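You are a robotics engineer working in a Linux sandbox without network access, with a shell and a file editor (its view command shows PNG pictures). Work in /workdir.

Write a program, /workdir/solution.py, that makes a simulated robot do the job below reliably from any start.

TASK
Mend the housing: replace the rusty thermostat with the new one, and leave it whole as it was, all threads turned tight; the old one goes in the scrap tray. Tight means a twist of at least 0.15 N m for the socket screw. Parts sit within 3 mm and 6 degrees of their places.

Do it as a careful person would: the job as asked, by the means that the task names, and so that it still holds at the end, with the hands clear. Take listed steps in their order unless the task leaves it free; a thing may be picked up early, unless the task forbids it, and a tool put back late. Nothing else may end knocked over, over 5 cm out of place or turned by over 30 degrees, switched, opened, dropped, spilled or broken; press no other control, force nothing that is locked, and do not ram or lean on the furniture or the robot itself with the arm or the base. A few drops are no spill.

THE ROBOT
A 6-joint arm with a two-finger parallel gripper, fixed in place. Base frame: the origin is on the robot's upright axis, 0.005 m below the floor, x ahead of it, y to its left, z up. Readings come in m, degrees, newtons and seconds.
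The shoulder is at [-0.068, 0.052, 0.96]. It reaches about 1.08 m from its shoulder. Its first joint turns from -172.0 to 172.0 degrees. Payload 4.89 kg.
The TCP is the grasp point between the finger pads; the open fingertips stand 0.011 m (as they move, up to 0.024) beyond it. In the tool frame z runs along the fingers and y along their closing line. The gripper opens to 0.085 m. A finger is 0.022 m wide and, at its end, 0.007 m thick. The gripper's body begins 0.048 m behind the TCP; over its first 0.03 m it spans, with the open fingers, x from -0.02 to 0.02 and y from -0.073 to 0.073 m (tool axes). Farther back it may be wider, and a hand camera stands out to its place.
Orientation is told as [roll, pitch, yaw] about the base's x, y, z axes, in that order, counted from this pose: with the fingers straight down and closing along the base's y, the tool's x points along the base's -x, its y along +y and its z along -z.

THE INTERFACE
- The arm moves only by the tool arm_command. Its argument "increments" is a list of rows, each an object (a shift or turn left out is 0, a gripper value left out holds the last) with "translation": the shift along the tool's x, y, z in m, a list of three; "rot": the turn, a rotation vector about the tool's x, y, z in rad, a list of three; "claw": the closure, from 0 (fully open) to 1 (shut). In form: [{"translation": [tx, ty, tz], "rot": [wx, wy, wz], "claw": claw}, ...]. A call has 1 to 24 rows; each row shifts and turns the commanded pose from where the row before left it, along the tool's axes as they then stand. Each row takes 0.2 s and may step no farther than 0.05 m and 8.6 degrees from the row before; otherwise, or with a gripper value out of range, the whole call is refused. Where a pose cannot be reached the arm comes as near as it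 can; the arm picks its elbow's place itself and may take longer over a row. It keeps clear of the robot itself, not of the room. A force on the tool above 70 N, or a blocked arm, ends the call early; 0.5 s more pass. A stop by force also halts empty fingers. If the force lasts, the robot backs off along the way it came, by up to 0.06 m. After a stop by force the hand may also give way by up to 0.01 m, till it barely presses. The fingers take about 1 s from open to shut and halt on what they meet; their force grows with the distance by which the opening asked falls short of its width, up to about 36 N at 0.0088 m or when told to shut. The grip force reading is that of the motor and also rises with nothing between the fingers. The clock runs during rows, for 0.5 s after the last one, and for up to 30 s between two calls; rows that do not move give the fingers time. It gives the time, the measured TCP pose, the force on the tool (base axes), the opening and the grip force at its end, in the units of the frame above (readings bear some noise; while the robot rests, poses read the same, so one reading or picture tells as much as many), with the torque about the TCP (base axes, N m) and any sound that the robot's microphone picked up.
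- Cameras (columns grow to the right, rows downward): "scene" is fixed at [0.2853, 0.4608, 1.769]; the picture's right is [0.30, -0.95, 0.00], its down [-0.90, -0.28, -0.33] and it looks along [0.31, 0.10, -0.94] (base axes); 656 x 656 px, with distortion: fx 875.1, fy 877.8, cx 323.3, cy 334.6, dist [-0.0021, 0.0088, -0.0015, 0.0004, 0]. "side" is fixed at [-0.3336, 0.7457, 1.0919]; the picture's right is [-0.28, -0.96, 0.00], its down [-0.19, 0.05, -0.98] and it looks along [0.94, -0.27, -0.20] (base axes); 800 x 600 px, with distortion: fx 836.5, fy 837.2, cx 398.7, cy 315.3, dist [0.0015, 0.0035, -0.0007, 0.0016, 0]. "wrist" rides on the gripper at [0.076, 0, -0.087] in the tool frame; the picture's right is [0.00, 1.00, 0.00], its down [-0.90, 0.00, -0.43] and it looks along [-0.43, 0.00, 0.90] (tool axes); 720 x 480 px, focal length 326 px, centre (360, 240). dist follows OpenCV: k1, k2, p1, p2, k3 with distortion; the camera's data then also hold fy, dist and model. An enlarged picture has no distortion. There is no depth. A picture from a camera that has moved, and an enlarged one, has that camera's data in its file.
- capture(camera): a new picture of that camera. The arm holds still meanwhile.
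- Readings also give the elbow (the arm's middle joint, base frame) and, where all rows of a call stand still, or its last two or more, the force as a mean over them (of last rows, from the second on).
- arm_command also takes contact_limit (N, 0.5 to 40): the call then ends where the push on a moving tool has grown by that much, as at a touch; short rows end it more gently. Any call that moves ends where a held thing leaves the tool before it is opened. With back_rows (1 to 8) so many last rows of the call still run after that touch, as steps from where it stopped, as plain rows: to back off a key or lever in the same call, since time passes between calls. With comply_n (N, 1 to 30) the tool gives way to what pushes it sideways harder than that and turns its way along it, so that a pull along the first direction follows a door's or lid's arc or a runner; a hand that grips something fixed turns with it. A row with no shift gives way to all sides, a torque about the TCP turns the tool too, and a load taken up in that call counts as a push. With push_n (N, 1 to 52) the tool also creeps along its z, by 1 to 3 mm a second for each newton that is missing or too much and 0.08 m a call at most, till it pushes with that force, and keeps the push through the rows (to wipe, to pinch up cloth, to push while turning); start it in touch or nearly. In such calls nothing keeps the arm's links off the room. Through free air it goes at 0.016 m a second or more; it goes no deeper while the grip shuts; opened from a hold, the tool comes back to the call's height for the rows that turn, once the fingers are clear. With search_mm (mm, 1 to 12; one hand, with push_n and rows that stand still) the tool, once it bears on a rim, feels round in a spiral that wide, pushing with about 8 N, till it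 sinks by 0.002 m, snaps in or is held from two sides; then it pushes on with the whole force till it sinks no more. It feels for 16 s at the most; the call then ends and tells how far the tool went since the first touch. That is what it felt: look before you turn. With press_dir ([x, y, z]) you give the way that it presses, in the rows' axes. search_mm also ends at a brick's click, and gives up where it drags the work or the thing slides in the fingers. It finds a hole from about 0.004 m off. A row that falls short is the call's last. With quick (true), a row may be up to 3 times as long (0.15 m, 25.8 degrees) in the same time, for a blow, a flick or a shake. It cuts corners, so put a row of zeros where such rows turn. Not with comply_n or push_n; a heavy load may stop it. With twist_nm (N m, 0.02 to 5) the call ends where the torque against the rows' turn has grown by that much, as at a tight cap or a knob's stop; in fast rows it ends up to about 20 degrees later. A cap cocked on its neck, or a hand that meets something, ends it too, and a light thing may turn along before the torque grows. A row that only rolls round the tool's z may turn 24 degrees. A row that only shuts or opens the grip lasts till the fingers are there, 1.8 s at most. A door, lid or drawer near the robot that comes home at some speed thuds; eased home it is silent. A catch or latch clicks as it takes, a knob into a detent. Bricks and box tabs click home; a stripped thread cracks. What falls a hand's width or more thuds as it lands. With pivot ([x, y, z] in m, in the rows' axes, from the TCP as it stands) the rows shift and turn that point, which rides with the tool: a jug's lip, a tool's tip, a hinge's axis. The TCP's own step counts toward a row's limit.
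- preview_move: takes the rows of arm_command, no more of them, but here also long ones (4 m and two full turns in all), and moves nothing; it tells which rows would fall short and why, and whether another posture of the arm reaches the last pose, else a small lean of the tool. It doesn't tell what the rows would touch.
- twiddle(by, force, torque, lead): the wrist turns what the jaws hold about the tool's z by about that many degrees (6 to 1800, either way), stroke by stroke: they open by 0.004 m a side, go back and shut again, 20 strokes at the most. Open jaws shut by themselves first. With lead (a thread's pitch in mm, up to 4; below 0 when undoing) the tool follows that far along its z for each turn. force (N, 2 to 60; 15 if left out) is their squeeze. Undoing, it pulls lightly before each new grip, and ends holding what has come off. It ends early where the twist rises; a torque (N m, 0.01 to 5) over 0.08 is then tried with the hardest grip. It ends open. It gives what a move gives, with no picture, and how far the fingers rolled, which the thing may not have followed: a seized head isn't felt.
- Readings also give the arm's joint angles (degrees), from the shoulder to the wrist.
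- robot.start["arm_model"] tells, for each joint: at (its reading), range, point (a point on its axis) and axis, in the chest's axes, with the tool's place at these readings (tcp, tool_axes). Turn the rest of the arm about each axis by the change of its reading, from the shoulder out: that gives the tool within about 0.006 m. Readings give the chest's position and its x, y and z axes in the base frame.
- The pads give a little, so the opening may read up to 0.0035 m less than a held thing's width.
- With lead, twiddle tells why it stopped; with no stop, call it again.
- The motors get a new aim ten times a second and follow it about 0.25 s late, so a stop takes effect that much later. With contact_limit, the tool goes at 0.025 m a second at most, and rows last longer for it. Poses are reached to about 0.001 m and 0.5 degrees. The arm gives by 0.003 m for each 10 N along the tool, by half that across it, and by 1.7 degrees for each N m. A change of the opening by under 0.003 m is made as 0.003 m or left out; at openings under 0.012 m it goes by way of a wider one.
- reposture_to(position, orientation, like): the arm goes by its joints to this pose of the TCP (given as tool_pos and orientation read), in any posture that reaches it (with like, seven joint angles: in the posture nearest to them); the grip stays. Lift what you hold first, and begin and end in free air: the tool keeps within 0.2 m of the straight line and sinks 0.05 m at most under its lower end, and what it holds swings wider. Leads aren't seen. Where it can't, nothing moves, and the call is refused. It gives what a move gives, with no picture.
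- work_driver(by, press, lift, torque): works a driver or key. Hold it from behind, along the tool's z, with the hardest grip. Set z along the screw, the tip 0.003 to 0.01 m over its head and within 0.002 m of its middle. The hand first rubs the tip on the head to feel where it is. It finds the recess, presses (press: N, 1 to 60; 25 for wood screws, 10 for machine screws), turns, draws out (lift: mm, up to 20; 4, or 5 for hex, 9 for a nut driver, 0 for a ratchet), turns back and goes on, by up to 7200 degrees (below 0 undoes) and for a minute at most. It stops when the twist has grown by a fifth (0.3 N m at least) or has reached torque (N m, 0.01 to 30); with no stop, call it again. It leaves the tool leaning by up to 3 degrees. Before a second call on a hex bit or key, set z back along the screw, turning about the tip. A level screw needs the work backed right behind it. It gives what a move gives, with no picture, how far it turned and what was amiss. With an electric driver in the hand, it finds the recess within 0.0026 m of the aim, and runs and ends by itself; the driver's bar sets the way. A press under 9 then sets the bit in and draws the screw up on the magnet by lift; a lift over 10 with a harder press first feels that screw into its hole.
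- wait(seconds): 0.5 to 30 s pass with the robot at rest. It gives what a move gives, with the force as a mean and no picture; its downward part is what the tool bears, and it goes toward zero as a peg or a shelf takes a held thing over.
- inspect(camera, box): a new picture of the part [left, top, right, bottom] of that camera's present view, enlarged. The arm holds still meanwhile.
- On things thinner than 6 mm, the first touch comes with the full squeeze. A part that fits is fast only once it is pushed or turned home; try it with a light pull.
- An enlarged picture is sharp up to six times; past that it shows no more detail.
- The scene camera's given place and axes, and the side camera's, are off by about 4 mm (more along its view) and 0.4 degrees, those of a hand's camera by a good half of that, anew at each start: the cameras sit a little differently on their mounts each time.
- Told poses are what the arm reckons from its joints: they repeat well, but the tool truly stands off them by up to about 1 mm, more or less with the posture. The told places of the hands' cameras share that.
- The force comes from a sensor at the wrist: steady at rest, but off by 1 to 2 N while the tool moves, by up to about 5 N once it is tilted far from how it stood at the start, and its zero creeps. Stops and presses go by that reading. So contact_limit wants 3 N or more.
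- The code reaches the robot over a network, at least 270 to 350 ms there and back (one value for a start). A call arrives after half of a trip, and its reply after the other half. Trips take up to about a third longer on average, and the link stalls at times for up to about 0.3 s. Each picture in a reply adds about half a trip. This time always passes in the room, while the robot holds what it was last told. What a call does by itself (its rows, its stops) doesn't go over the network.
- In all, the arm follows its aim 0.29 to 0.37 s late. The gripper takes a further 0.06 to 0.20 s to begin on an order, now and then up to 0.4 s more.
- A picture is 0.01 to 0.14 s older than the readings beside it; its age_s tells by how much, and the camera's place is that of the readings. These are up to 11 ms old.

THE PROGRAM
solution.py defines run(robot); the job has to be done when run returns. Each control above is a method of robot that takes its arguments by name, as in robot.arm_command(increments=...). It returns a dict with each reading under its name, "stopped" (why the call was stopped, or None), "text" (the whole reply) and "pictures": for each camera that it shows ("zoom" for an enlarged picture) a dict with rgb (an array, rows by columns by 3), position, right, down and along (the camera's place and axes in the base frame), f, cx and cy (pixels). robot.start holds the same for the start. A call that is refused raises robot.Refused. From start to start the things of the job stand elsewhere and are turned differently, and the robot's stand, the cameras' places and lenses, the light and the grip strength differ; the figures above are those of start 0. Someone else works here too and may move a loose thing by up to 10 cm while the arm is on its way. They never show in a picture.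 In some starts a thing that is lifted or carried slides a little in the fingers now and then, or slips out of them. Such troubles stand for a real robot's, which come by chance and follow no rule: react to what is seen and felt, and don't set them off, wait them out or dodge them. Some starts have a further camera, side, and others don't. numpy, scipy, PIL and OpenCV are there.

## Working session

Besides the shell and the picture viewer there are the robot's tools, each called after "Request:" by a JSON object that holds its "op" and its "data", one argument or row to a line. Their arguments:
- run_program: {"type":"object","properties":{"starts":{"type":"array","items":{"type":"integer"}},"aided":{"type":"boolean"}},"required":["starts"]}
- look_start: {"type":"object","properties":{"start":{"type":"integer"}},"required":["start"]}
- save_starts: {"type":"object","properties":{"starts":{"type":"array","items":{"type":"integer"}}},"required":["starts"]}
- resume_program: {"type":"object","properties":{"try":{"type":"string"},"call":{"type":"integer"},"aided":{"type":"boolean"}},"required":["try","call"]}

Start 0 reads:
time_s: 0.0
tool_pos: [0.0945, 0.4389, 1.0344]
orientation: [0.0, 0.0, 0.0]
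force: [-0.6, 0.5, 0.0]
ft_torque: [-0.06, -0.09, -0.01]
gripper_width: 0.0852
gripper_force: 0.0
joint angles: [67.8, -7.9, 0.0, 113.4, 105.5, 89.9, 67.8]
elbow: [0.031, -0.052, 1.3811]
chest position: [-0.0, -0.0001, 0.96]
chest axes: [[1.0, 0.0, 0.0], [0.0, 1.0, 0.0], [0.0, 0.0, 1.0]]
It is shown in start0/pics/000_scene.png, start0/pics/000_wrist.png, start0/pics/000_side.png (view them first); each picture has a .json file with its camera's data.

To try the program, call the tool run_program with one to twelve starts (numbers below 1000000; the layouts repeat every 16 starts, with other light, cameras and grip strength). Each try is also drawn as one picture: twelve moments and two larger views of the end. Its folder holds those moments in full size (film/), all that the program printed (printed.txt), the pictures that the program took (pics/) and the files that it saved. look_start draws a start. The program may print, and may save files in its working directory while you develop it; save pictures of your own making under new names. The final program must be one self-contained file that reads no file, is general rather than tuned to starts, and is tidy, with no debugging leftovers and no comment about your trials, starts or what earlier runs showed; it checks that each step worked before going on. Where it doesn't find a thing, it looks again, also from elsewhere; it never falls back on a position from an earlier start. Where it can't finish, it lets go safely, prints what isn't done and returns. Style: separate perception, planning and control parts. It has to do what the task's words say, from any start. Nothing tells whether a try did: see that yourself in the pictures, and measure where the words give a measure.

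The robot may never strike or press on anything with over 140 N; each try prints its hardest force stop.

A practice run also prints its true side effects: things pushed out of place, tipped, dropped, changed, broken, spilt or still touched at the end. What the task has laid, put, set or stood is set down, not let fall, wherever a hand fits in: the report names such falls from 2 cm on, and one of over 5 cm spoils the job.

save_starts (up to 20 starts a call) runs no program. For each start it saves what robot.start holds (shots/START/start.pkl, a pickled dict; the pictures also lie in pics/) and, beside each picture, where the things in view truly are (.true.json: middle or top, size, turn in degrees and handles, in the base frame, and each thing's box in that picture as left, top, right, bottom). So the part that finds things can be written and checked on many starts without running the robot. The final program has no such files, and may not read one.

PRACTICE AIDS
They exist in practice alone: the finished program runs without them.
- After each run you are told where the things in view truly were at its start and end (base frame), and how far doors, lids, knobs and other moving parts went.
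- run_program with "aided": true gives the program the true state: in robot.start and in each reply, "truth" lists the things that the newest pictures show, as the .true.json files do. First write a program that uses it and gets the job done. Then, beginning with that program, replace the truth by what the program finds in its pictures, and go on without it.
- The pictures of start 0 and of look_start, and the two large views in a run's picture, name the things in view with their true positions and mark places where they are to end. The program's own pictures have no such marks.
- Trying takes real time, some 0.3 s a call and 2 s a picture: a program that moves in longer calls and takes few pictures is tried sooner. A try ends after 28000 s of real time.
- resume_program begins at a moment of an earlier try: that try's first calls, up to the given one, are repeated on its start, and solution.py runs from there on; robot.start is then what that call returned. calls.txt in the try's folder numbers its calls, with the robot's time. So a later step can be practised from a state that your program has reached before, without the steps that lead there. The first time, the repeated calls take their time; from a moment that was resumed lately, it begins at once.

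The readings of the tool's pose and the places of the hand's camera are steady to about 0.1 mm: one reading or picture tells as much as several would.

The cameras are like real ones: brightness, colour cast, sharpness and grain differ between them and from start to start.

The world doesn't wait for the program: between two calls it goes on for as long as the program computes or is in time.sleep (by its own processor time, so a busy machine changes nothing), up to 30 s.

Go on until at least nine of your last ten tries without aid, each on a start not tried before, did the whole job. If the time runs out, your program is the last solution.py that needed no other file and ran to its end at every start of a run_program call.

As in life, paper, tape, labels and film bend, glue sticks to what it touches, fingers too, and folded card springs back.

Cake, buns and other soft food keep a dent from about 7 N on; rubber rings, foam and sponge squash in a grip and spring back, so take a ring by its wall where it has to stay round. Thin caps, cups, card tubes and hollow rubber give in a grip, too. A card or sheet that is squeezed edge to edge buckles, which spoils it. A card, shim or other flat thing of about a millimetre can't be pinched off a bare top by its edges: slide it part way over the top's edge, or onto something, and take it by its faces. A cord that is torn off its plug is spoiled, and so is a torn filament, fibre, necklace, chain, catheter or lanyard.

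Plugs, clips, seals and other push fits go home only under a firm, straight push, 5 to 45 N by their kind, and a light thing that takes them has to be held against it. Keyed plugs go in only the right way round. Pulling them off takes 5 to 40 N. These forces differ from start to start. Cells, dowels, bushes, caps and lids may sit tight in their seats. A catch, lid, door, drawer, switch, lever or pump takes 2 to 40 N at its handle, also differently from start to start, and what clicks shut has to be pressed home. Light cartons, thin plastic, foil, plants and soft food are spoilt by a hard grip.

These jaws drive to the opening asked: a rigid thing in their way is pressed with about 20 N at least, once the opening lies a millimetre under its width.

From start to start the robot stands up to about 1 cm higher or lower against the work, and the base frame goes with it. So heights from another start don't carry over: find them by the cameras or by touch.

```bash
cd /workdir; ls -laR . | head -50; cat start0/pics/*.json; nproc; free -g
```

```text
.:
total 16
drwxr-xr-x  4 agent agent 4096 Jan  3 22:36 .
drwxr-xr-x 22 root  root  4096 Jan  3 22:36 ..
drwxr-xr-x  2 agent agent 4096 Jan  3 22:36 pics
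drwxr-xr-x  3 agent agent 4096 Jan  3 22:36 start0

./pics:
total 8
drwxr-xr-x 2 agent agent 4096 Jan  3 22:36 .
drwxr-xr-x 4 agent agent 4096 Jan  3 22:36 ..

./start0:
total 12
drwxr-xr-x 3 agent agent 4096 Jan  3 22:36 .
drwxr-xr-x 4 agent agent 4096 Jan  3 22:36 ..
drwxr-xr-x 2 agent agent 4096 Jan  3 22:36 pics

./start0/pics:
total 1788
drwxr-xr-x 2 agent agent   4096 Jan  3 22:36 .
drwxr-xr-x 3 agent agent   4096 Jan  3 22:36 ..
-rw-r--r-- 1 agent agent    274 Jan  1  1970 000_scene.json
-rw-r--r-- 1 agent agent 504625 Jan  1  1970 000_scene.png
-rw-r--r-- 1 agent agent    276 Jan  1  1970 000_side.json
-rw-r--r-- 1 agent agent 778146 Jan  1  1970 000_side.png
-rw-r--r-- 1 agent agent    194 Jan  1  1970 000_wrist.json
-rw-r--r-- 1 agent agent 521484 Jan  1  1970 000_wrist.png
{"position": [0.2853, 0.4608, 1.769], "right": [0.3014, -0.9535, 0.0], "down": [-0.901, -0.2848, -0.3271], "along": [0.3119, 0.0986, -0.945], "f": 875.1, "cx": 323.3, "cy": 334.6, "fy": 877.8, "dist": [-0.0021, 0.0088, -0.0015, 0.0004, 0], "model": "radial", "age_s": 0.047}{"position": [-0.3336, 0.7457, 1.0919], "right": [-0.2766, -0.961, 0.0], "down": [-0.1875, 0.054, -0.9808], "along": [0.9425, -0.2713, -0.1951], "f": 836.5, "cx": 398.7, "cy": 315.3, "fy": 837.2, "dist": [0.0015, 0.0035, -0.0007, 0.0016, 0], "model": "radial", "age_s": 0.038}{"position": [0.018, 0.4381, 1.1213], "right": [0.0005, 1.0, 0.0015], "down": [0.9026, -0.0011, 0.4303], "along": [0.4303, 0.0012, -0.9027], "f": 326.5, "cx": 360.0, "cy": 240.0, "age_s": 0.034}2
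               total        used        free      shared  buff/cache   available
Mem:               3           0           3           0           0           3
Swap:              0           0           0
```

View /workdir/start0/pics/000_scene.png

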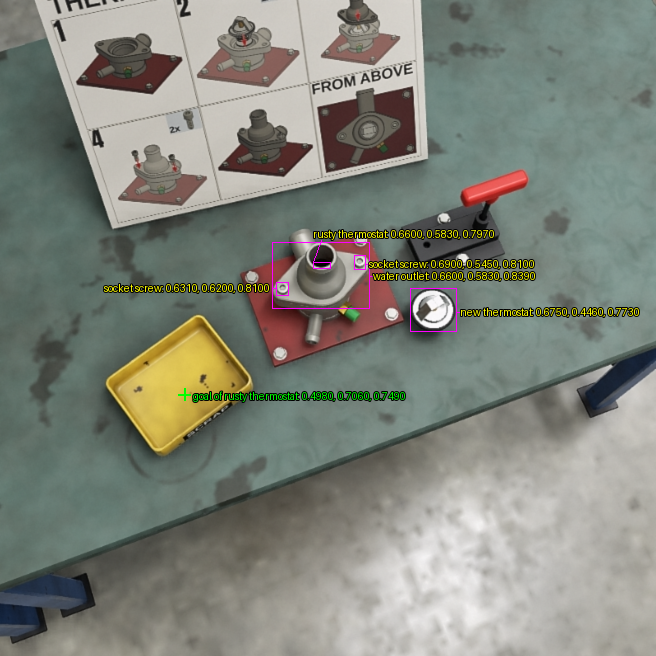

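View /workdir/start0/pics/000_wrist.png

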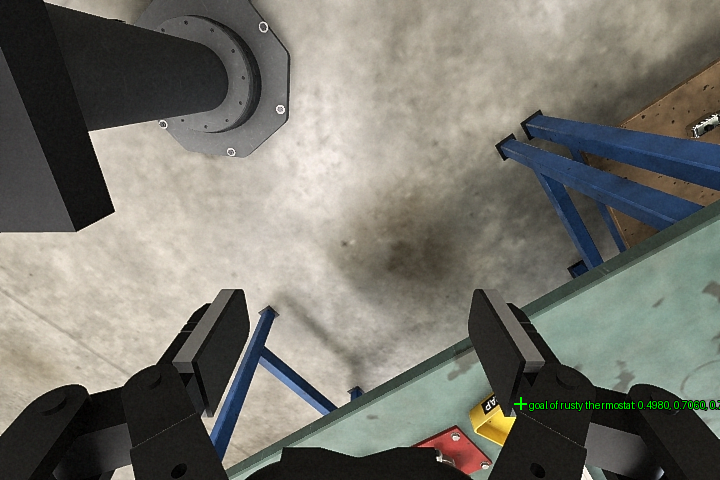

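View /workdir/start0/pics/000_side.png

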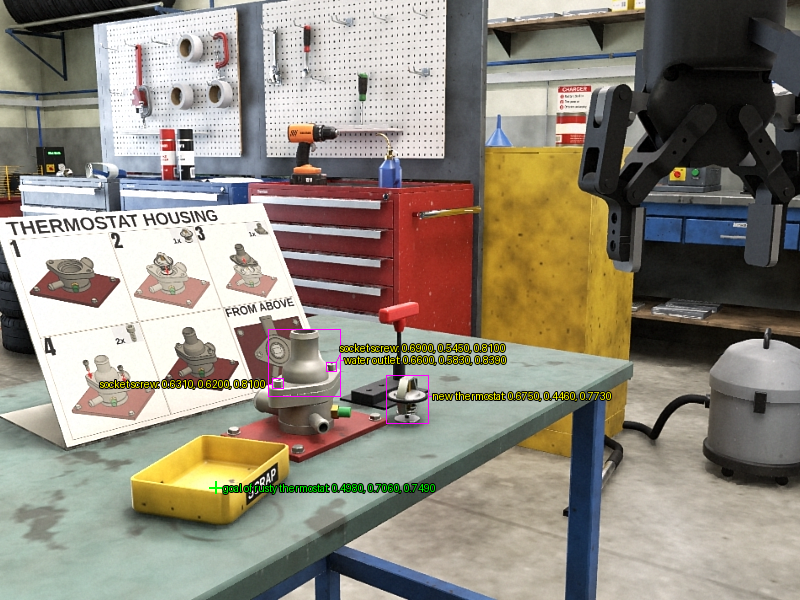

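Request:
{"op": "save_starts", "data": {
  "starts": [0,1,2,3,4,5,6,7,8,9,10,11,12,13,14,15]
}}

```text
shots/0: start.pkl, pics/000_scene.true.json, pics/000_wrist.true.json, pics/000_side.true.json
shots/1: start.pkl, pics/000_scene.true.json, pics/000_wrist.true.json, pics/000_side.true.json
shots/2: start.pkl, pics/000_scene.true.json, pics/000_wrist.true.json, pics/000_side.true.json
shots/3: start.pkl, pics/000_scene.true.json, pics/000_wrist.true.json, pics/000_side.true.json
shots/4: start.pkl, pics/000_scene.true.json, pics/000_wrist.true.json, pics/000_side.true.json
shots/5: start.pkl, pics/000_scene.true.json, pics/000_wrist.true.json, pics/000_side.true.json
shots/6: start.pkl, pics/000_scene.true.json, pics/000_wrist.true.json, pics/000_side.true.json
shots/7: start.pkl, pics/000_scene.true.json, pics/000_wrist.true.json, pics/000_side.true.json
shots/8: start.pkl, pics/000_scene.true.json, pics/000_wrist.true.json, pics/000_side.true.json
shots/9: start.pkl, pics/000_scene.true.json, pics/000_wrist.true.json, pics/000_side.true.json
shots/10: start.pkl, pics/000_scene.true.json, pics/000_wrist.true.json, pics/000_side.true.json
shots/11: start.pkl, pics/000_scene.true.json, pics/000_wrist.true.json, pics/000_side.true.json
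shots/12: start.pkl, pics/000_scene.true.json, pics/000_wrist.true.json, pics/000_side.true.json
shots/13: start.pkl, pics/000_scene.true.json, pics/000_wrist.true.json, pics/000_side.true.json
shots/14: start.pkl, pics/000_scene.true.json, pics/000_wrist.true.json, pics/000_side.true.json
shots/15: start.pkl, pics/000_scene.true.json, pics/000_wrist.true.json, pics/000_side.true.json
```

```bash
cd /workdir; ls -R shots | head -40; cat shots/0/pics/*scene.true.json; python3 -c "
import cv2, numpy, scipy, sys; print(cv2.__version__, numpy.__version__, scipy.__version__, sys.version)"; pip list 2>/dev/null
```

```text
shots:
0
1
10
11
12
13
14
15
2
3
4
5
6
7
8
9

shots/0:
pics
start.pkl

shots/0/pics:
000_scene.json
000_scene.png
000_scene.true.json
000_side.json
000_side.png
000_side.true.json
000_wrist.json
000_wrist.png
000_wrist.true.json

shots/1:
pics
start.pkl

shots/1/pics:
000_scene.json
000_scene.png
{"time_s": 0.0, "things": [{"name": "new thermostat", "centre": [0.675, 0.446, 0.773], "size": [0.055, 0.055, 0.057], "yaw": -41.0, "tilt": 0, "foot_top_z": [0.745, 0.802], "box": [410, 288, 456, 331]}, {"name": "water outlet", "centre": [0.66, 0.583, 0.839], "size": [0.12, 0.072, 0.072], "yaw": -52.0, "tilt": 0, "foot_top_z": [0.803, 0.875], "box": [272, 242, 369, 308]}, {"name": "socket screw", "centre": [0.631, 0.62, 0.81], "size": [0.013, 0.013, 0.028], "yaw": -52.0, "tilt": 0, "foot_top_z": [0.796, 0.824], "box": [276, 282, 288, 295]}, {"name": "socket screw", "centre": [0.69, 0.545, 0.81], "size": [0.013, 0.013, 0.028], "yaw": -52.0, "tilt": 0, "foot_top_z": [0.796, 0.824], "box": [354, 255, 365, 269]}, {"name": "rusty thermostat", "centre": [0.66, 0.583, 0.797], "size": [0.055, 0.055, 0.057], "yaw": -52.0, "tilt": 0, "foot_top_z": [0.769, 0.826], "box": [313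, 262, 330, 268]}, {"name": "scrap", "top": [0.498, 0.706, 0.749], "size": [0.134, 0.104], "yaw": -34.0}]}4.12.0 2.3.5 1.16.1 3.13.15 (main, Aug  5 2026, 12:25:43) [GCC 15.3.0]
```

```bash
cd /workdir; cat > /tmp/a.py <<'E'
import pickle, json, numpy as np, cv2
for s in range(16):
    d=pickle.load(open(f'shots/{s}/start.pkl','rb'))
    if s==0:
        for k,v in d.items():
            if k!='pictures': print(k,':',v)
        print({k:(v if k!='rgb' else v.shape) for k,v in d['pictures']['scene'].items()})
    print('==',s,d['tool_pos'],d['orientation'],{k:(v['position'],v['rgb'].shape,v['f']) for k,v in d['pictures'].items()})
    t=json.load(open(f'shots/{s}/pics/000_scene.true.json'))
    for th in t['things']: print('   ',{k:v for k,v in th.items() if k not in('box','tilt')})
ims=[]
for s in range(16):
    d=pickle.load(open(f'shots/{s}/start.pkl','rb'))
    im=cv2.resize(d['pictures']['scene']['rgb'][...,::-1],(656,656))
    cv2.putText(im,str(s),(10,40),0,1.2,(0,255,255),2)
    ims.append(im)
for k in range(4):
    cv2.imwrite(f'pics/m{k}.png',np.vstack([np.hstack(ims[4*k:4*k+2]),np.hstack(ims[4*k+2:4*k+4])]))
E
python3 /tmp/a.py
```

```text
stopped : None
text : time_s: 0.0
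tool_pos: [0.0945, 0.4389, 1.0344]
orientation: [0.0, 0.0, 0.0]
force: [-0.6, 0.5, 0.0]
ft_torque: [-0.06, -0.09, -0.01]
gripper_width: 0.0852
gripper_force: 0.0
joint angles: [67.8, -7.9, 0.0, 113.4, 105.5, 89.9, 67.8]
elbow: [0.031, -0.052, 1.3811]
chest position: [-0.0, -0.0001, 0.96]
chest axes: [[1.0, 0.0, 0.0], [0.0, 1.0, 0.0], [0.0, 0.0, 1.0]]
time_s : 0.0
tool_pos : [0.0945, 0.4389, 1.0344]
orientation : [0.0, 0.0, 0.0]
force : [-0.6, 0.5, 0.0]
ft_torque : [-0.06, -0.09, -0.01]
gripper_width : 0.0852
gripper_force : 0.0
joint angles : [67.8, -7.9, 0.0, 113.4, 105.5, 89.9, 67.8]
elbow : [0.031, -0.052, 1.3811]
chest position : [-0.0, -0.0001, 0.96]
chest axes : [[1.0, 0.0, 0.0], [0.0, 1.0, 0.0], [0.0, 0.0, 1.0]]
arm_model : {'at': [67.75, -7.92, 0.0, 113.36, 105.45, 89.95, 67.79], 'range': [[-170.0, 170.0], [-95.0, 112.0], [0.0, 0.0], [2.0, 164.0], [-66.0, 273.0], [-170.0, 170.0], [-175.0, 175.0]], 'point': [[0.06, 0.0, 0.0], [-0.0677, 0.0522, 0.0], [-0.0677, 0.0522, 0.0], [0.0314, -0.0515, 0.421], [0.1744, 0.2982, 0.3165], [0.0569, 0.3463, 0.3165], [0.0946, 0.4389, 0.2165]], 'axis': [[0.0, 0.0, 1.0], [-0.9256, 0.3786, 0.0], [0.0, 0.0, 0.0], [-0.9256, 0.3786, 0.0], [0.9256, -0.3786, 0.0], [-0.3786, -0.9256, 0.0], [-0.0008, 0.0004, -1.0]], 'slides': [False, False, False, False, False, False, False], 'tcp': [0.0945, 0.4389, 0.0745], 'tool_axes': [[-1.0, 0.0007, 0.0008], [0.0007, 1.0, 0.0004], [-0.0008, 0.0004, -1.0]]}
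{'position': array([0.2853, 0.4608, 1.769 ]), 'right': array([ 0.3014, -0.9535,  0.    ]), 'down': array([-0.901 , -0.2848, -0.3271]), 'along': array([ 0.3119,  0.0986, -0.945 ]), 'f': 875.1, 'cx': 323.3, 'cy': 334.6, 'fy': 877.8, 'dist': array([-0.0021,  0.0088, -0.0015,  0.0004,  0.    ]), 'model': 'radial', 'age_s': 0.047, 'rgb': (656, 656, 3)}
== 0 [0.0945, 0.4389, 1.0344] [0.0, 0.0, 0.0] {'scene': (array([0.2853, 0.4608, 1.769 ]), (656, 656, 3), 875.1), 'wrist': (array([0.018 , 0.4381, 1.1213]), (480, 720, 3), 326.5), 'side': (array([-0.3336,  0.7457,  1.0919]), (600, 800, 3), 836.5)}
    {'name': 'new thermostat', 'centre': [0.675, 0.446, 0.773], 'size': [0.055, 0.055, 0.057], 'yaw': -41.0, 'foot_top_z': [0.745, 0.802]}
    {'name': 'water outlet', 'centre': [0.66, 0.583, 0.839], 'size': [0.12, 0.072, 0.072], 'yaw': -52.0, 'foot_top_z': [0.803, 0.875]}
    {'name': 'socket screw', 'centre': [0.631, 0.62, 0.81], 'size': [0.013, 0.013, 0.028], 'yaw': -52.0, 'foot_top_z': [0.796, 0.824]}
    {'name': 'socket screw', 'centre': [0.69, 0.545, 0.81], 'size': [0.013, 0.013, 0.028], 'yaw': -52.0, 'foot_top_z': [0.796, 0.824]}
    {'name': 'rusty thermostat', 'centre': [0.66, 0.583, 0.797], 'size': [0.055, 0.055, 0.057], 'yaw': -52.0, 'foot_top_z': [0.769, 0.826]}
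    {'name': 'scrap', 'top': [0.498, 0.706, 0.749], 'size': [0.134, 0.104], 'yaw': -34.0}
== 1 [0.6321, 0.0633, 1.0557] [0.0, 0.0, 0.0] {'scene': (array([0.4249, 0.3395, 1.7999]), (656, 656, 3), 885.3), 'wrist': (array([0.5554, 0.0623, 1.1425]), (480, 720, 3), 326.5), 'side': (array([ 0.4707, -0.357 ,  1.1647]), (600, 800, 3), 836.5)}
    {'name': 'new thermostat', 'centre': [0.528, 0.585, 0.769], 'size': [0.055, 0.055, 0.057], 'yaw': 42.0, 'foot_top_z': [0.74, 0.797]}
    {'name': 'water outlet', 'centre': [0.669, 0.618, 0.834], 'size': [0.12, 0.072, 0.072], 'yaw': -52.0, 'foot_top_z': [0.798, 0.87]}
    {'name': 'socket screw', 'centre': [0.639, 0.656, 0.805], 'size': [0.013, 0.013, 0.028], 'yaw': -52.0, 'foot_top_z': [0.791, 0.819]}
    {'name': 'socket screw', 'centre': [0.698, 0.58, 0.805], 'size': [0.013, 0.013, 0.028], 'yaw': -52.0, 'foot_top_z': [0.791, 0.819]}
    {'name': 'rusty thermostat', 'centre': [0.669, 0.618, 0.793], 'size': [0.055, 0.055, 0.057], 'yaw': -52.0, 'foot_top_z': [0.765, 0.822]}
    {'name': 'scrap', 'top': [0.479, 0.72, 0.744], 'size': [0.134, 0.104], 'yaw': -69.0}
== 2 [0.1493, 0.4106, 1.0822] [0.0, 0.1, 0.1] {'scene': (array([0.3366, 0.4513, 1.7047]), (656, 656, 3), 723.6), 'wrist': (array([0.0726, 0.4097, 1.169 ]), (480, 720, 3), 326.5), 'side': (array([ 0.4807, -0.0679,  1.2242]), (600, 800, 3), 798.1)}
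    {'name': 'new thermostat', 'centre': [0.395, 0.596, 0.762], 'size': [0.055, 0.055, 0.057], 'yaw': 148.0, 'foot_top_z': [0.733, 0.79]}
    {'name': 'water outlet', 'centre': [0.476, 0.677, 0.827], 'size': [0.12, 0.072, 0.072], 'yaw': -40.0, 'foot_top_z': [0.791, 0.863]}
    {'name': 'socket screw', 'centre': [0.439, 0.708, 0.798], 'size': [0.013, 0.013, 0.028], 'yaw': -40.0, 'foot_top_z': [0.784, 0.812]}
    {'name': 'socket screw', 'centre': [0.513, 0.646, 0.798], 'size': [0.013, 0.013, 0.028], 'yaw': -40.0, 'foot_top_z': [0.784, 0.812]}
    {'name': 'rusty thermostat', 'centre': [0.476, 0.677, 0.786], 'size': [0.055, 0.055, 0.057], 'yaw': -40.0, 'foot_top_z': [0.757, 0.814]}
    {'name': 'scrap', 'top': [0.286, 0.832, 0.737], 'size': [0.134, 0.104], 'yaw': -26.0}
== 3 [-0.0093, 0.5099, 1.017] [0.0, 0.0, 0.0] {'scene': (array([0.0594, 0.6667, 1.7335]), (656, 656, 3), 788.1), 'wrist': (array([-0.0859,  0.5089,  1.1037]), (480, 720, 3), 326.5), 'side': (array([ 0.4353, -0.2242,  1.182 ]), (600, 800, 3), 836.5)}
    {'name': 'new thermostat', 'centre': [0.545, 0.538, 0.763], 'size': [0.055, 0.055, 0.057], 'yaw': -20.0, 'foot_top_z': [0.735, 0.792]}
    {'name': 'water outlet', 'centre': [0.561, 0.647, 0.829], 'size': [0.12, 0.072, 0.072], 'yaw': -46.0, 'foot_top_z': [0.793, 0.865]}
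    {'name': 'socket screw', 'centre': [0.528, 0.681, 0.8], 'size': [0.013, 0.013, 0.028], 'yaw': -46.0, 'foot_top_z': [0.786, 0.814]}
    {'name': 'socket screw', 'centre': [0.594, 0.612, 0.8], 'size': [0.013, 0.013, 0.028], 'yaw': -46.0, 'foot_top_z': [0.786, 0.814]}
    {'name': 'scrap', 'top': [0.387, 0.727, 0.739], 'size': [0.134, 0.104], 'yaw': -24.0}
== 4 [0.1825, 0.4335, 1.051] [0.0, 0.0, 0.0] {'scene': (array([0.3981, 0.5221, 1.735 ]), (656, 656, 3), 702.4), 'wrist': (array([0.1057, 0.4328, 1.1377]), (480, 720, 3), 326.5), 'side': (array([-0.7377,  0.678 ,  1.1433]), (600, 800, 3), 836.5)}
    {'name': 'new thermostat', 'centre': [0.495, 0.503, 0.773], 'size': [0.055, 0.055, 0.057], 'yaw': 59.0, 'foot_top_z': [0.745, 0.802]}
    {'name': 'water outlet', 'centre': [0.533, 0.608, 0.839], 'size': [0.12, 0.072, 0.072], 'yaw': -46.0, 'foot_top_z': [0.803, 0.875]}
    {'name': 'socket screw', 'centre': [0.5, 0.643, 0.81], 'size': [0.013, 0.013, 0.028], 'yaw': -46.0, 'foot_top_z': [0.796, 0.824]}
    {'name': 'socket screw', 'centre': [0.566, 0.573, 0.81], 'size': [0.013, 0.013, 0.028], 'yaw': -46.0, 'foot_top_z': [0.796, 0.824]}
    {'name': 'rusty thermostat', 'centre': [0.533, 0.608, 0.798], 'size': [0.055, 0.055, 0.057], 'yaw': -46.0, 'foot_top_z': [0.769, 0.826]}
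    {'name': 'scrap', 'top': [0.339, 0.745, 0.749], 'size': [0.134, 0.104], 'yaw': -79.0}
== 5 [0.6271, 0.1087, 1.0235] [0.0, 0.2, 0.0] {'scene': (array([0.3966, 0.5964, 1.788 ]), (656, 656, 3), 785.0), 'wrist': (array([0.5507, 0.1079, 1.1106]), (480, 720, 3), 326.5), 'side': (array([-0.1621,  0.8231,  1.2349]), (600, 800, 3), 795.9)}
    {'name': 'new thermostat', 'centre': [0.553, 0.582, 0.767], 'size': [0.055, 0.055, 0.057], 'yaw': -50.0, 'foot_top_z': [0.738, 0.795]}
    {'name': 'water outlet', 'centre': [0.62, 0.647, 0.832], 'size': [0.12, 0.072, 0.072], 'yaw': -47.0, 'foot_top_z': [0.796, 0.868]}
    {'name': 'socket screw', 'centre': [0.587, 0.682, 0.803], 'size': [0.013, 0.013, 0.028], 'yaw': -47.0, 'foot_top_z': [0.789, 0.817]}
    {'name': 'socket screw', 'centre': [0.652, 0.611, 0.803], 'size': [0.013, 0.013, 0.028], 'yaw': -47.0, 'foot_top_z': [0.789, 0.817]}
    {'name': 'rusty thermostat', 'centre': [0.62, 0.646, 0.791], 'size': [0.055, 0.055, 0.057], 'yaw': -47.0, 'foot_top_z': [0.762, 0.819]}
    {'name': 'scrap', 'top': [0.535, 0.791, 0.742], 'size': [0.134, 0.104], 'yaw': -38.0}
== 6 [0.1489, 0.4272, 1.0628] [0.0, -0.1, 0.0] {'scene': (array([0.0162, 0.6674, 1.7196]), (656, 656, 3), 706.1), 'wrist': (array([0.0721, 0.4262, 1.1496]), (480, 720, 3), 326.5), 'side': (array([-0.4504,  0.9381,  1.192 ]), (600, 800, 3), 733.8)}
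    {'name': 'new thermostat', 'centre': [0.449, 0.563, 0.772], 'size': [0.055, 0.055, 0.057], 'yaw': 110.0, 'foot_top_z': [0.743, 0.8]}
    {'name': 'water outlet', 'centre': [0.424, 0.729, 0.837], 'size': [0.12, 0.072, 0.072], 'yaw': -42.0, 'foot_top_z': [0.801, 0.873]}
    {'name': 'socket screw', 'centre': [0.388, 0.761, 0.808], 'size': [0.013, 0.013, 0.028], 'yaw': -42.0, 'foot_top_z': [0.794, 0.822]}
    {'name': 'socket screw', 'centre': [0.46, 0.697, 0.808], 'size': [0.013, 0.013, 0.028], 'yaw': -42.0, 'foot_top_z': [0.794, 0.822]}
    {'name': 'scrap', 'top': [0.263, 0.885, 0.747], 'size': [0.134, 0.104], 'yaw': -57.0}
== 7 [0.4859, 0.4231, 1.0901] [0.0, 0.0, 0.0] {'scene': (array([0.4018, 0.7514, 1.7804]), (656, 656, 3), 678.2), 'wrist': (array([0.4093, 0.4222, 1.1768]), (480, 720, 3), 326.5), 'side': (array([-0.3694,  0.545 ,  1.2345]), (600, 800, 3), 836.5)}
    {'name': 'new thermostat', 'centre': [0.365, 0.74, 0.766], 'size': [0.055, 0.055, 0.057], 'yaw': 125.0, 'foot_top_z': [0.738, 0.795]}
    {'name': 'water outlet', 'centre': [0.512, 0.673, 0.832], 'size': [0.12, 0.072, 0.072], 'yaw': -49.0, 'foot_top_z': [0.796, 0.868]}
    {'name': 'socket screw', 'centre': [0.48, 0.709, 0.803], 'size': [0.013, 0.013, 0.028], 'yaw': -49.0, 'foot_top_z': [0.789, 0.817]}
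    {'name': 'socket screw', 'centre': [0.543, 0.637, 0.803], 'size': [0.013, 0.013, 0.028], 'yaw': -49.0, 'foot_top_z': [0.789, 0.817]}
    {'name': 'rusty thermostat', 'centre': [0.512, 0.673, 0.79], 'size': [0.055, 0.055, 0.057], 'yaw': -49.0, 'foot_top_z': [0.762, 0.819]}
    {'name': 'scrap', 'top': [0.414, 0.9, 0.742], 'size': [0.134, 0.104], 'yaw': -34.0}
    {'name': 'hex key', 'centre': [0.666, 0.517, 0.811], 'size': [0.08, 0.018, 0.11], 'yaw': -49.0, 'foot_top_z': [0.756, 0.866]}
== 8 [0.3747, 0.2274, 1.0724] [0.1, -0.2, 0.0] {'scene': (array([0.1512, 0.4056, 2.086 ]), (656, 656, 3), 885.3), 'wrist': (array([0.2979, 0.2263, 1.1588]), (480, 720, 3), 326.5), 'side': (array([ 0.2629, -0.218 ,  1.1092]), (600, 800, 3), 836.5)}
    {'name': 'new thermostat', 'centre': [0.381, 0.559, 0.761], 'size': [0.055, 0.055, 0.057], 'yaw': -85.0, 'foot_top_z': [0.732, 0.789]}
    {'name': 'water outlet', 'centre': [0.48, 0.621, 0.826], 'size': [0.12, 0.072, 0.072], 'yaw': -47.0, 'foot_top_z': [0.79, 0.862]}
    {'name': 'socket screw', 'centre': [0.448, 0.657, 0.797], 'size': [0.013, 0.013, 0.028], 'yaw': -47.0, 'foot_top_z': [0.783, 0.811]}
    {'name': 'socket screw', 'centre': [0.512, 0.586, 0.797], 'size': [0.013, 0.013, 0.028], 'yaw': -47.0, 'foot_top_z': [0.783, 0.811]}
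    {'name': 'rusty thermostat', 'centre': [0.48, 0.621, 0.785], 'size': [0.055, 0.055, 0.057], 'yaw': -47.0, 'foot_top_z': [0.756, 0.813]}
    {'name': 'scrap', 'top': [0.306, 0.765, 0.736], 'size': [0.134, 0.104], 'yaw': -41.0}
    {'name': 'hex key', 'centre': [0.639, 0.47, 0.805], 'size': [0.08, 0.018, 0.11], 'yaw': -47.0, 'foot_top_z': [0.75, 0.86]}
== 9 [0.1987, 0.4924, 1.0049] [0.0, 0.0, 0.0] {'scene': (array([0.4481, 0.6312, 1.7487]), (656, 656, 3), 661.2), 'wrist': (array([0.1219, 0.4917, 1.0916]), (480, 720, 3), 326.5), 'side': (array([ 0.4886, -0.1429,  1.2031]), (600, 800, 3), 836.5)}
    {'name': 'new thermostat', 'centre': [0.474, 0.558, 0.764], 'size': [0.055, 0.055, 0.057], 'yaw': -17.0, 'foot_top_z': [0.736, 0.793]}
    {'name': 'water outlet', 'centre': [0.469, 0.698, 0.83], 'size': [0.12, 0.072, 0.072], 'yaw': -43.0, 'foot_top_z': [0.794, 0.866]}
    {'name': 'socket screw', 'centre': [0.434, 0.731, 0.801], 'size': [0.013, 0.013, 0.028], 'yaw': -43.0, 'foot_top_z': [0.787, 0.815]}
    {'name': 'socket screw', 'centre': [0.504, 0.666, 0.801], 'size': [0.013, 0.013, 0.028], 'yaw': -43.0, 'foot_top_z': [0.787, 0.815]}
    {'name': 'rusty thermostat', 'centre': [0.469, 0.698, 0.788], 'size': [0.055, 0.055, 0.057], 'yaw': -43.0, 'foot_top_z': [0.76, 0.817]}
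    {'name': 'scrap', 'top': [0.353, 0.83, 0.74], 'size': [0.134, 0.104], 'yaw': -31.0}
== 10 [0.5454, 0.1275, 1.0816] [-0.1, 0.0, 0.1] {'scene': (array([0.211 , 0.4181, 1.7684]), (656, 656, 3), 611.1), 'wrist': (array([0.4691, 0.1263, 1.1682]), (480, 720, 3), 326.5), 'side': (array([-0.3437,  0.5267,  1.285 ]), (600, 800, 3), 824.3)}
    {'name': 'new thermostat', 'centre': [0.521, 0.447, 0.772], 'size': [0.055, 0.055, 0.057], 'yaw': 52.0, 'foot_top_z': [0.743, 0.8]}
    {'name': 'water outlet', 'centre': [0.474, 0.633, 0.837], 'size': [0.12, 0.072, 0.072], 'yaw': -41.0, 'foot_top_z': [0.801, 0.873]}
    {'name': 'socket screw', 'centre': [0.438, 0.665, 0.808], 'size': [0.013, 0.013, 0.028], 'yaw': -41.0, 'foot_top_z': [0.794, 0.822]}
    {'name': 'socket screw', 'centre': [0.51, 0.602, 0.808], 'size': [0.013, 0.013, 0.028], 'yaw': -41.0, 'foot_top_z': [0.794, 0.822]}
    {'name': 'rusty thermostat', 'centre': [0.474, 0.633, 0.796], 'size': [0.055, 0.055, 0.057], 'yaw': -41.0, 'foot_top_z': [0.767, 0.824]}
    {'name': 'scrap', 'top': [0.293, 0.691, 0.747], 'size': [0.134, 0.104], 'yaw': -12.0}
    {'name': 'hex key', 'centre': [0.649, 0.501, 0.816], 'size': [0.08, 0.018, 0.11], 'yaw': -41.0, 'foot_top_z': [0.761, 0.871]}
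== 11 [0.5519, 0.2365, 1.0994] [0.0, 0.0, 0.0] {'scene': (array([-0.0225,  0.3104,  2.0677]), (656, 656, 3), 767.4), 'wrist': (array([0.4752, 0.2355, 1.1859]), (480, 720, 3), 326.5), 'side': (array([-0.4685,  0.6813,  1.2284]), (600, 800, 3), 773.3)}
    {'name': 'new thermostat', 'centre': [0.345, 0.57, 0.759], 'size': [0.055, 0.055, 0.057], 'yaw': 178.0, 'foot_top_z': [0.73, 0.787]}
    {'name': 'water outlet', 'centre': [0.397, 0.708, 0.824], 'size': [0.12, 0.072, 0.072], 'yaw': -44.0, 'foot_top_z': [0.788, 0.86]}
    {'name': 'socket screw', 'centre': [0.363, 0.742, 0.795], 'size': [0.013, 0.013, 0.028], 'yaw': -44.0, 'foot_top_z': [0.781, 0.809]}
    {'name': 'socket screw', 'centre': [0.432, 0.675, 0.795], 'size': [0.013, 0.013, 0.028], 'yaw': -44.0, 'foot_top_z': [0.781, 0.809]}
    {'name': 'scrap', 'top': [0.182, 0.867, 0.734], 'size': [0.134, 0.104], 'yaw': -43.0}
    {'name': 'hex key', 'centre': [0.565, 0.566, 0.803], 'size': [0.08, 0.018, 0.11], 'yaw': -44.0, 'foot_top_z': [0.748, 0.858]}
== 12 [0.2602, 0.432, 1.0553] [-0.1, 0.2, 0.0] {'scene': (array([0.3802, 0.3938, 1.7761]), (656, 656, 3), 728.9), 'wrist': (array([0.184 , 0.4312, 1.1421]), (480, 720, 3), 326.5), 'side': (array([ 0.2939, -0.2433,  1.2016]), (600, 800, 3), 836.5)}
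    {'name': 'new thermostat', 'centre': [0.665, 0.354, 0.767], 'size': [0.055, 0.055, 0.057], 'yaw': -18.0, 'foot_top_z': [0.739, 0.796]}
    {'name': 'water outlet', 'centre': [0.644, 0.588, 0.833], 'size': [0.12, 0.072, 0.072], 'yaw': -52.0, 'foot_top_z': [0.797, 0.869]}
    {'name': 'socket screw', 'centre': [0.614, 0.626, 0.804], 'size': [0.013, 0.013, 0.028], 'yaw': -52.0, 'foot_top_z': [0.79, 0.818]}
    {'name': 'socket screw', 'centre': [0.673, 0.55, 0.804], 'size': [0.013, 0.013, 0.028], 'yaw': -52.0, 'foot_top_z': [0.79, 0.818]}
    {'name': 'rusty thermostat', 'centre': [0.644, 0.588, 0.791], 'size': [0.055, 0.055, 0.057], 'yaw': -52.0, 'foot_top_z': [0.763, 0.82]}
    {'name': 'scrap', 'top': [0.458, 0.656, 0.743], 'size': [0.134, 0.104], 'yaw': -71.0}
    {'name': 'scrap tray', 'centre': [0.458, 0.656, 0.756], 'size': [0.14, 0.11, 0.035], 'yaw': -71.0, 'foot_top_z': [0.739, 0.774]}
== 13 [-0.1486, 0.5061, 1.1041] [0.0, 0.0, 0.0] {'scene': (array([-0.0596,  0.5082,  1.788 ]), (656, 656, 3), 885.3), 'wrist': (array([-0.2252,  0.5049,  1.1908]), (480, 720, 3), 326.5), 'side': (array([-0.618 ,  0.6369,  1.2589]), (600, 800, 3), 836.5)}
    {'name': 'new thermostat', 'centre': [0.4, 0.702, 0.776], 'size': [0.055, 0.055, 0.057], 'yaw': 145.0, 'foot_top_z': [0.748, 0.805]}
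    {'name': 'water outlet', 'centre': [0.443, 0.791, 0.842], 'size': [0.12, 0.072, 0.072], 'yaw': -43.0, 'foot_top_z': [0.806, 0.878]}
    {'name': 'socket screw', 'centre': [0.408, 0.824, 0.813], 'size': [0.013, 0.013, 0.028], 'yaw': -43.0, 'foot_top_z': [0.799, 0.827]}
    {'name': 'socket screw', 'centre': [0.478, 0.758, 0.813], 'size': [0.013, 0.013, 0.028], 'yaw': -43.0, 'foot_top_z': [0.799, 0.827]}
    {'name': 'scrap', 'top': [0.234, 0.889, 0.752], 'size': [0.134, 0.104], 'yaw': -73.0}
== 14 [0.5339, 0.3013, 1.0584] [0.0, -0.1, 0.2] {'scene': (array([0.4293, 0.4101, 1.7367]), (656, 656, 3), 630.7), 'wrist': (array([0.4573, 0.3001, 1.1448]), (480, 720, 3), 326.5), 'side': (array([ 0.4558, -0.1528,  1.1772]), (600, 800, 3), 836.5)}
    {'name': 'new thermostat', 'centre': [0.348, 0.695, 0.76], 'size': [0.055, 0.055, 0.057], 'yaw': -16.0, 'foot_top_z': [0.731, 0.788]}
    {'name': 'water outlet', 'centre': [0.435, 0.749, 0.825], 'size': [0.12, 0.072, 0.072], 'yaw': -42.0, 'foot_top_z': [0.789, 0.861]}
    {'name': 'socket screw', 'centre': [0.399, 0.781, 0.796], 'size': [0.013, 0.013, 0.028], 'yaw': -42.0, 'foot_top_z': [0.782, 0.81]}
    {'name': 'socket screw', 'centre': [0.471, 0.717, 0.796], 'size': [0.013, 0.013, 0.028], 'yaw': -42.0, 'foot_top_z': [0.782, 0.81]}
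    {'name': 'rusty thermostat', 'centre': [0.435, 0.749, 0.784], 'size': [0.055, 0.055, 0.057], 'yaw': -42.0, 'foot_top_z': [0.756, 0.813]}
    {'name': 'scrap', 'top': [0.205, 0.824, 0.735], 'size': [0.134, 0.104], 'yaw': -45.0}
    {'name': 'hex key', 'centre': [0.608, 0.614, 0.804], 'size': [0.08, 0.018, 0.11], 'yaw': -42.0, 'foot_top_z': [0.749, 0.86]}
== 15 [0.4284, 0.1878, 1.0297] [0.0, 0.0, 0.0] {'scene': (array([0.2442, 0.4135, 1.7682]), (656, 656, 3), 711.0), 'wrist': (array([0.3517, 0.1872, 1.1165]), (480, 720, 3), 326.5), 'side': (array([ 0.3161, -0.5902,  1.1817]), (600, 800, 3), 836.5)}
    {'name': 'new thermostat', 'centre': [0.506, 0.451, 0.761], 'size': [0.055, 0.055, 0.057], 'yaw': -140.0, 'foot_top_z': [0.733, 0.79]}
    {'name': 'water outlet', 'centre': [0.478, 0.663, 0.827], 'size': [0.12, 0.072, 0.072], 'yaw': -47.0, 'foot_top_z': [0.791, 0.863]}
    {'name': 'socket screw', 'centre': [0.445, 0.698, 0.798], 'size': [0.013, 0.013, 0.028], 'yaw': -47.0, 'foot_top_z': [0.784, 0.812]}
    {'name': 'socket screw', 'centre': [0.511, 0.628, 0.798], 'size': [0.013, 0.013, 0.028], 'yaw': -47.0, 'foot_top_z': [0.784, 0.812]}
    {'name': 'rusty thermostat', 'centre': [0.478, 0.663, 0.785], 'size': [0.055, 0.055, 0.057], 'yaw': -47.0, 'foot_top_z': [0.757, 0.814]}
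    {'name': 'scrap', 'top': [0.267, 0.753, 0.737], 'size': [0.134, 0.104], 'yaw': -77.0}
    {'name': 'hex key', 'centre': [0.639, 0.515, 0.806], 'size': [0.08, 0.018, 0.11], 'yaw': -47.0, 'foot_top_z': [0.751, 0.861]}
```

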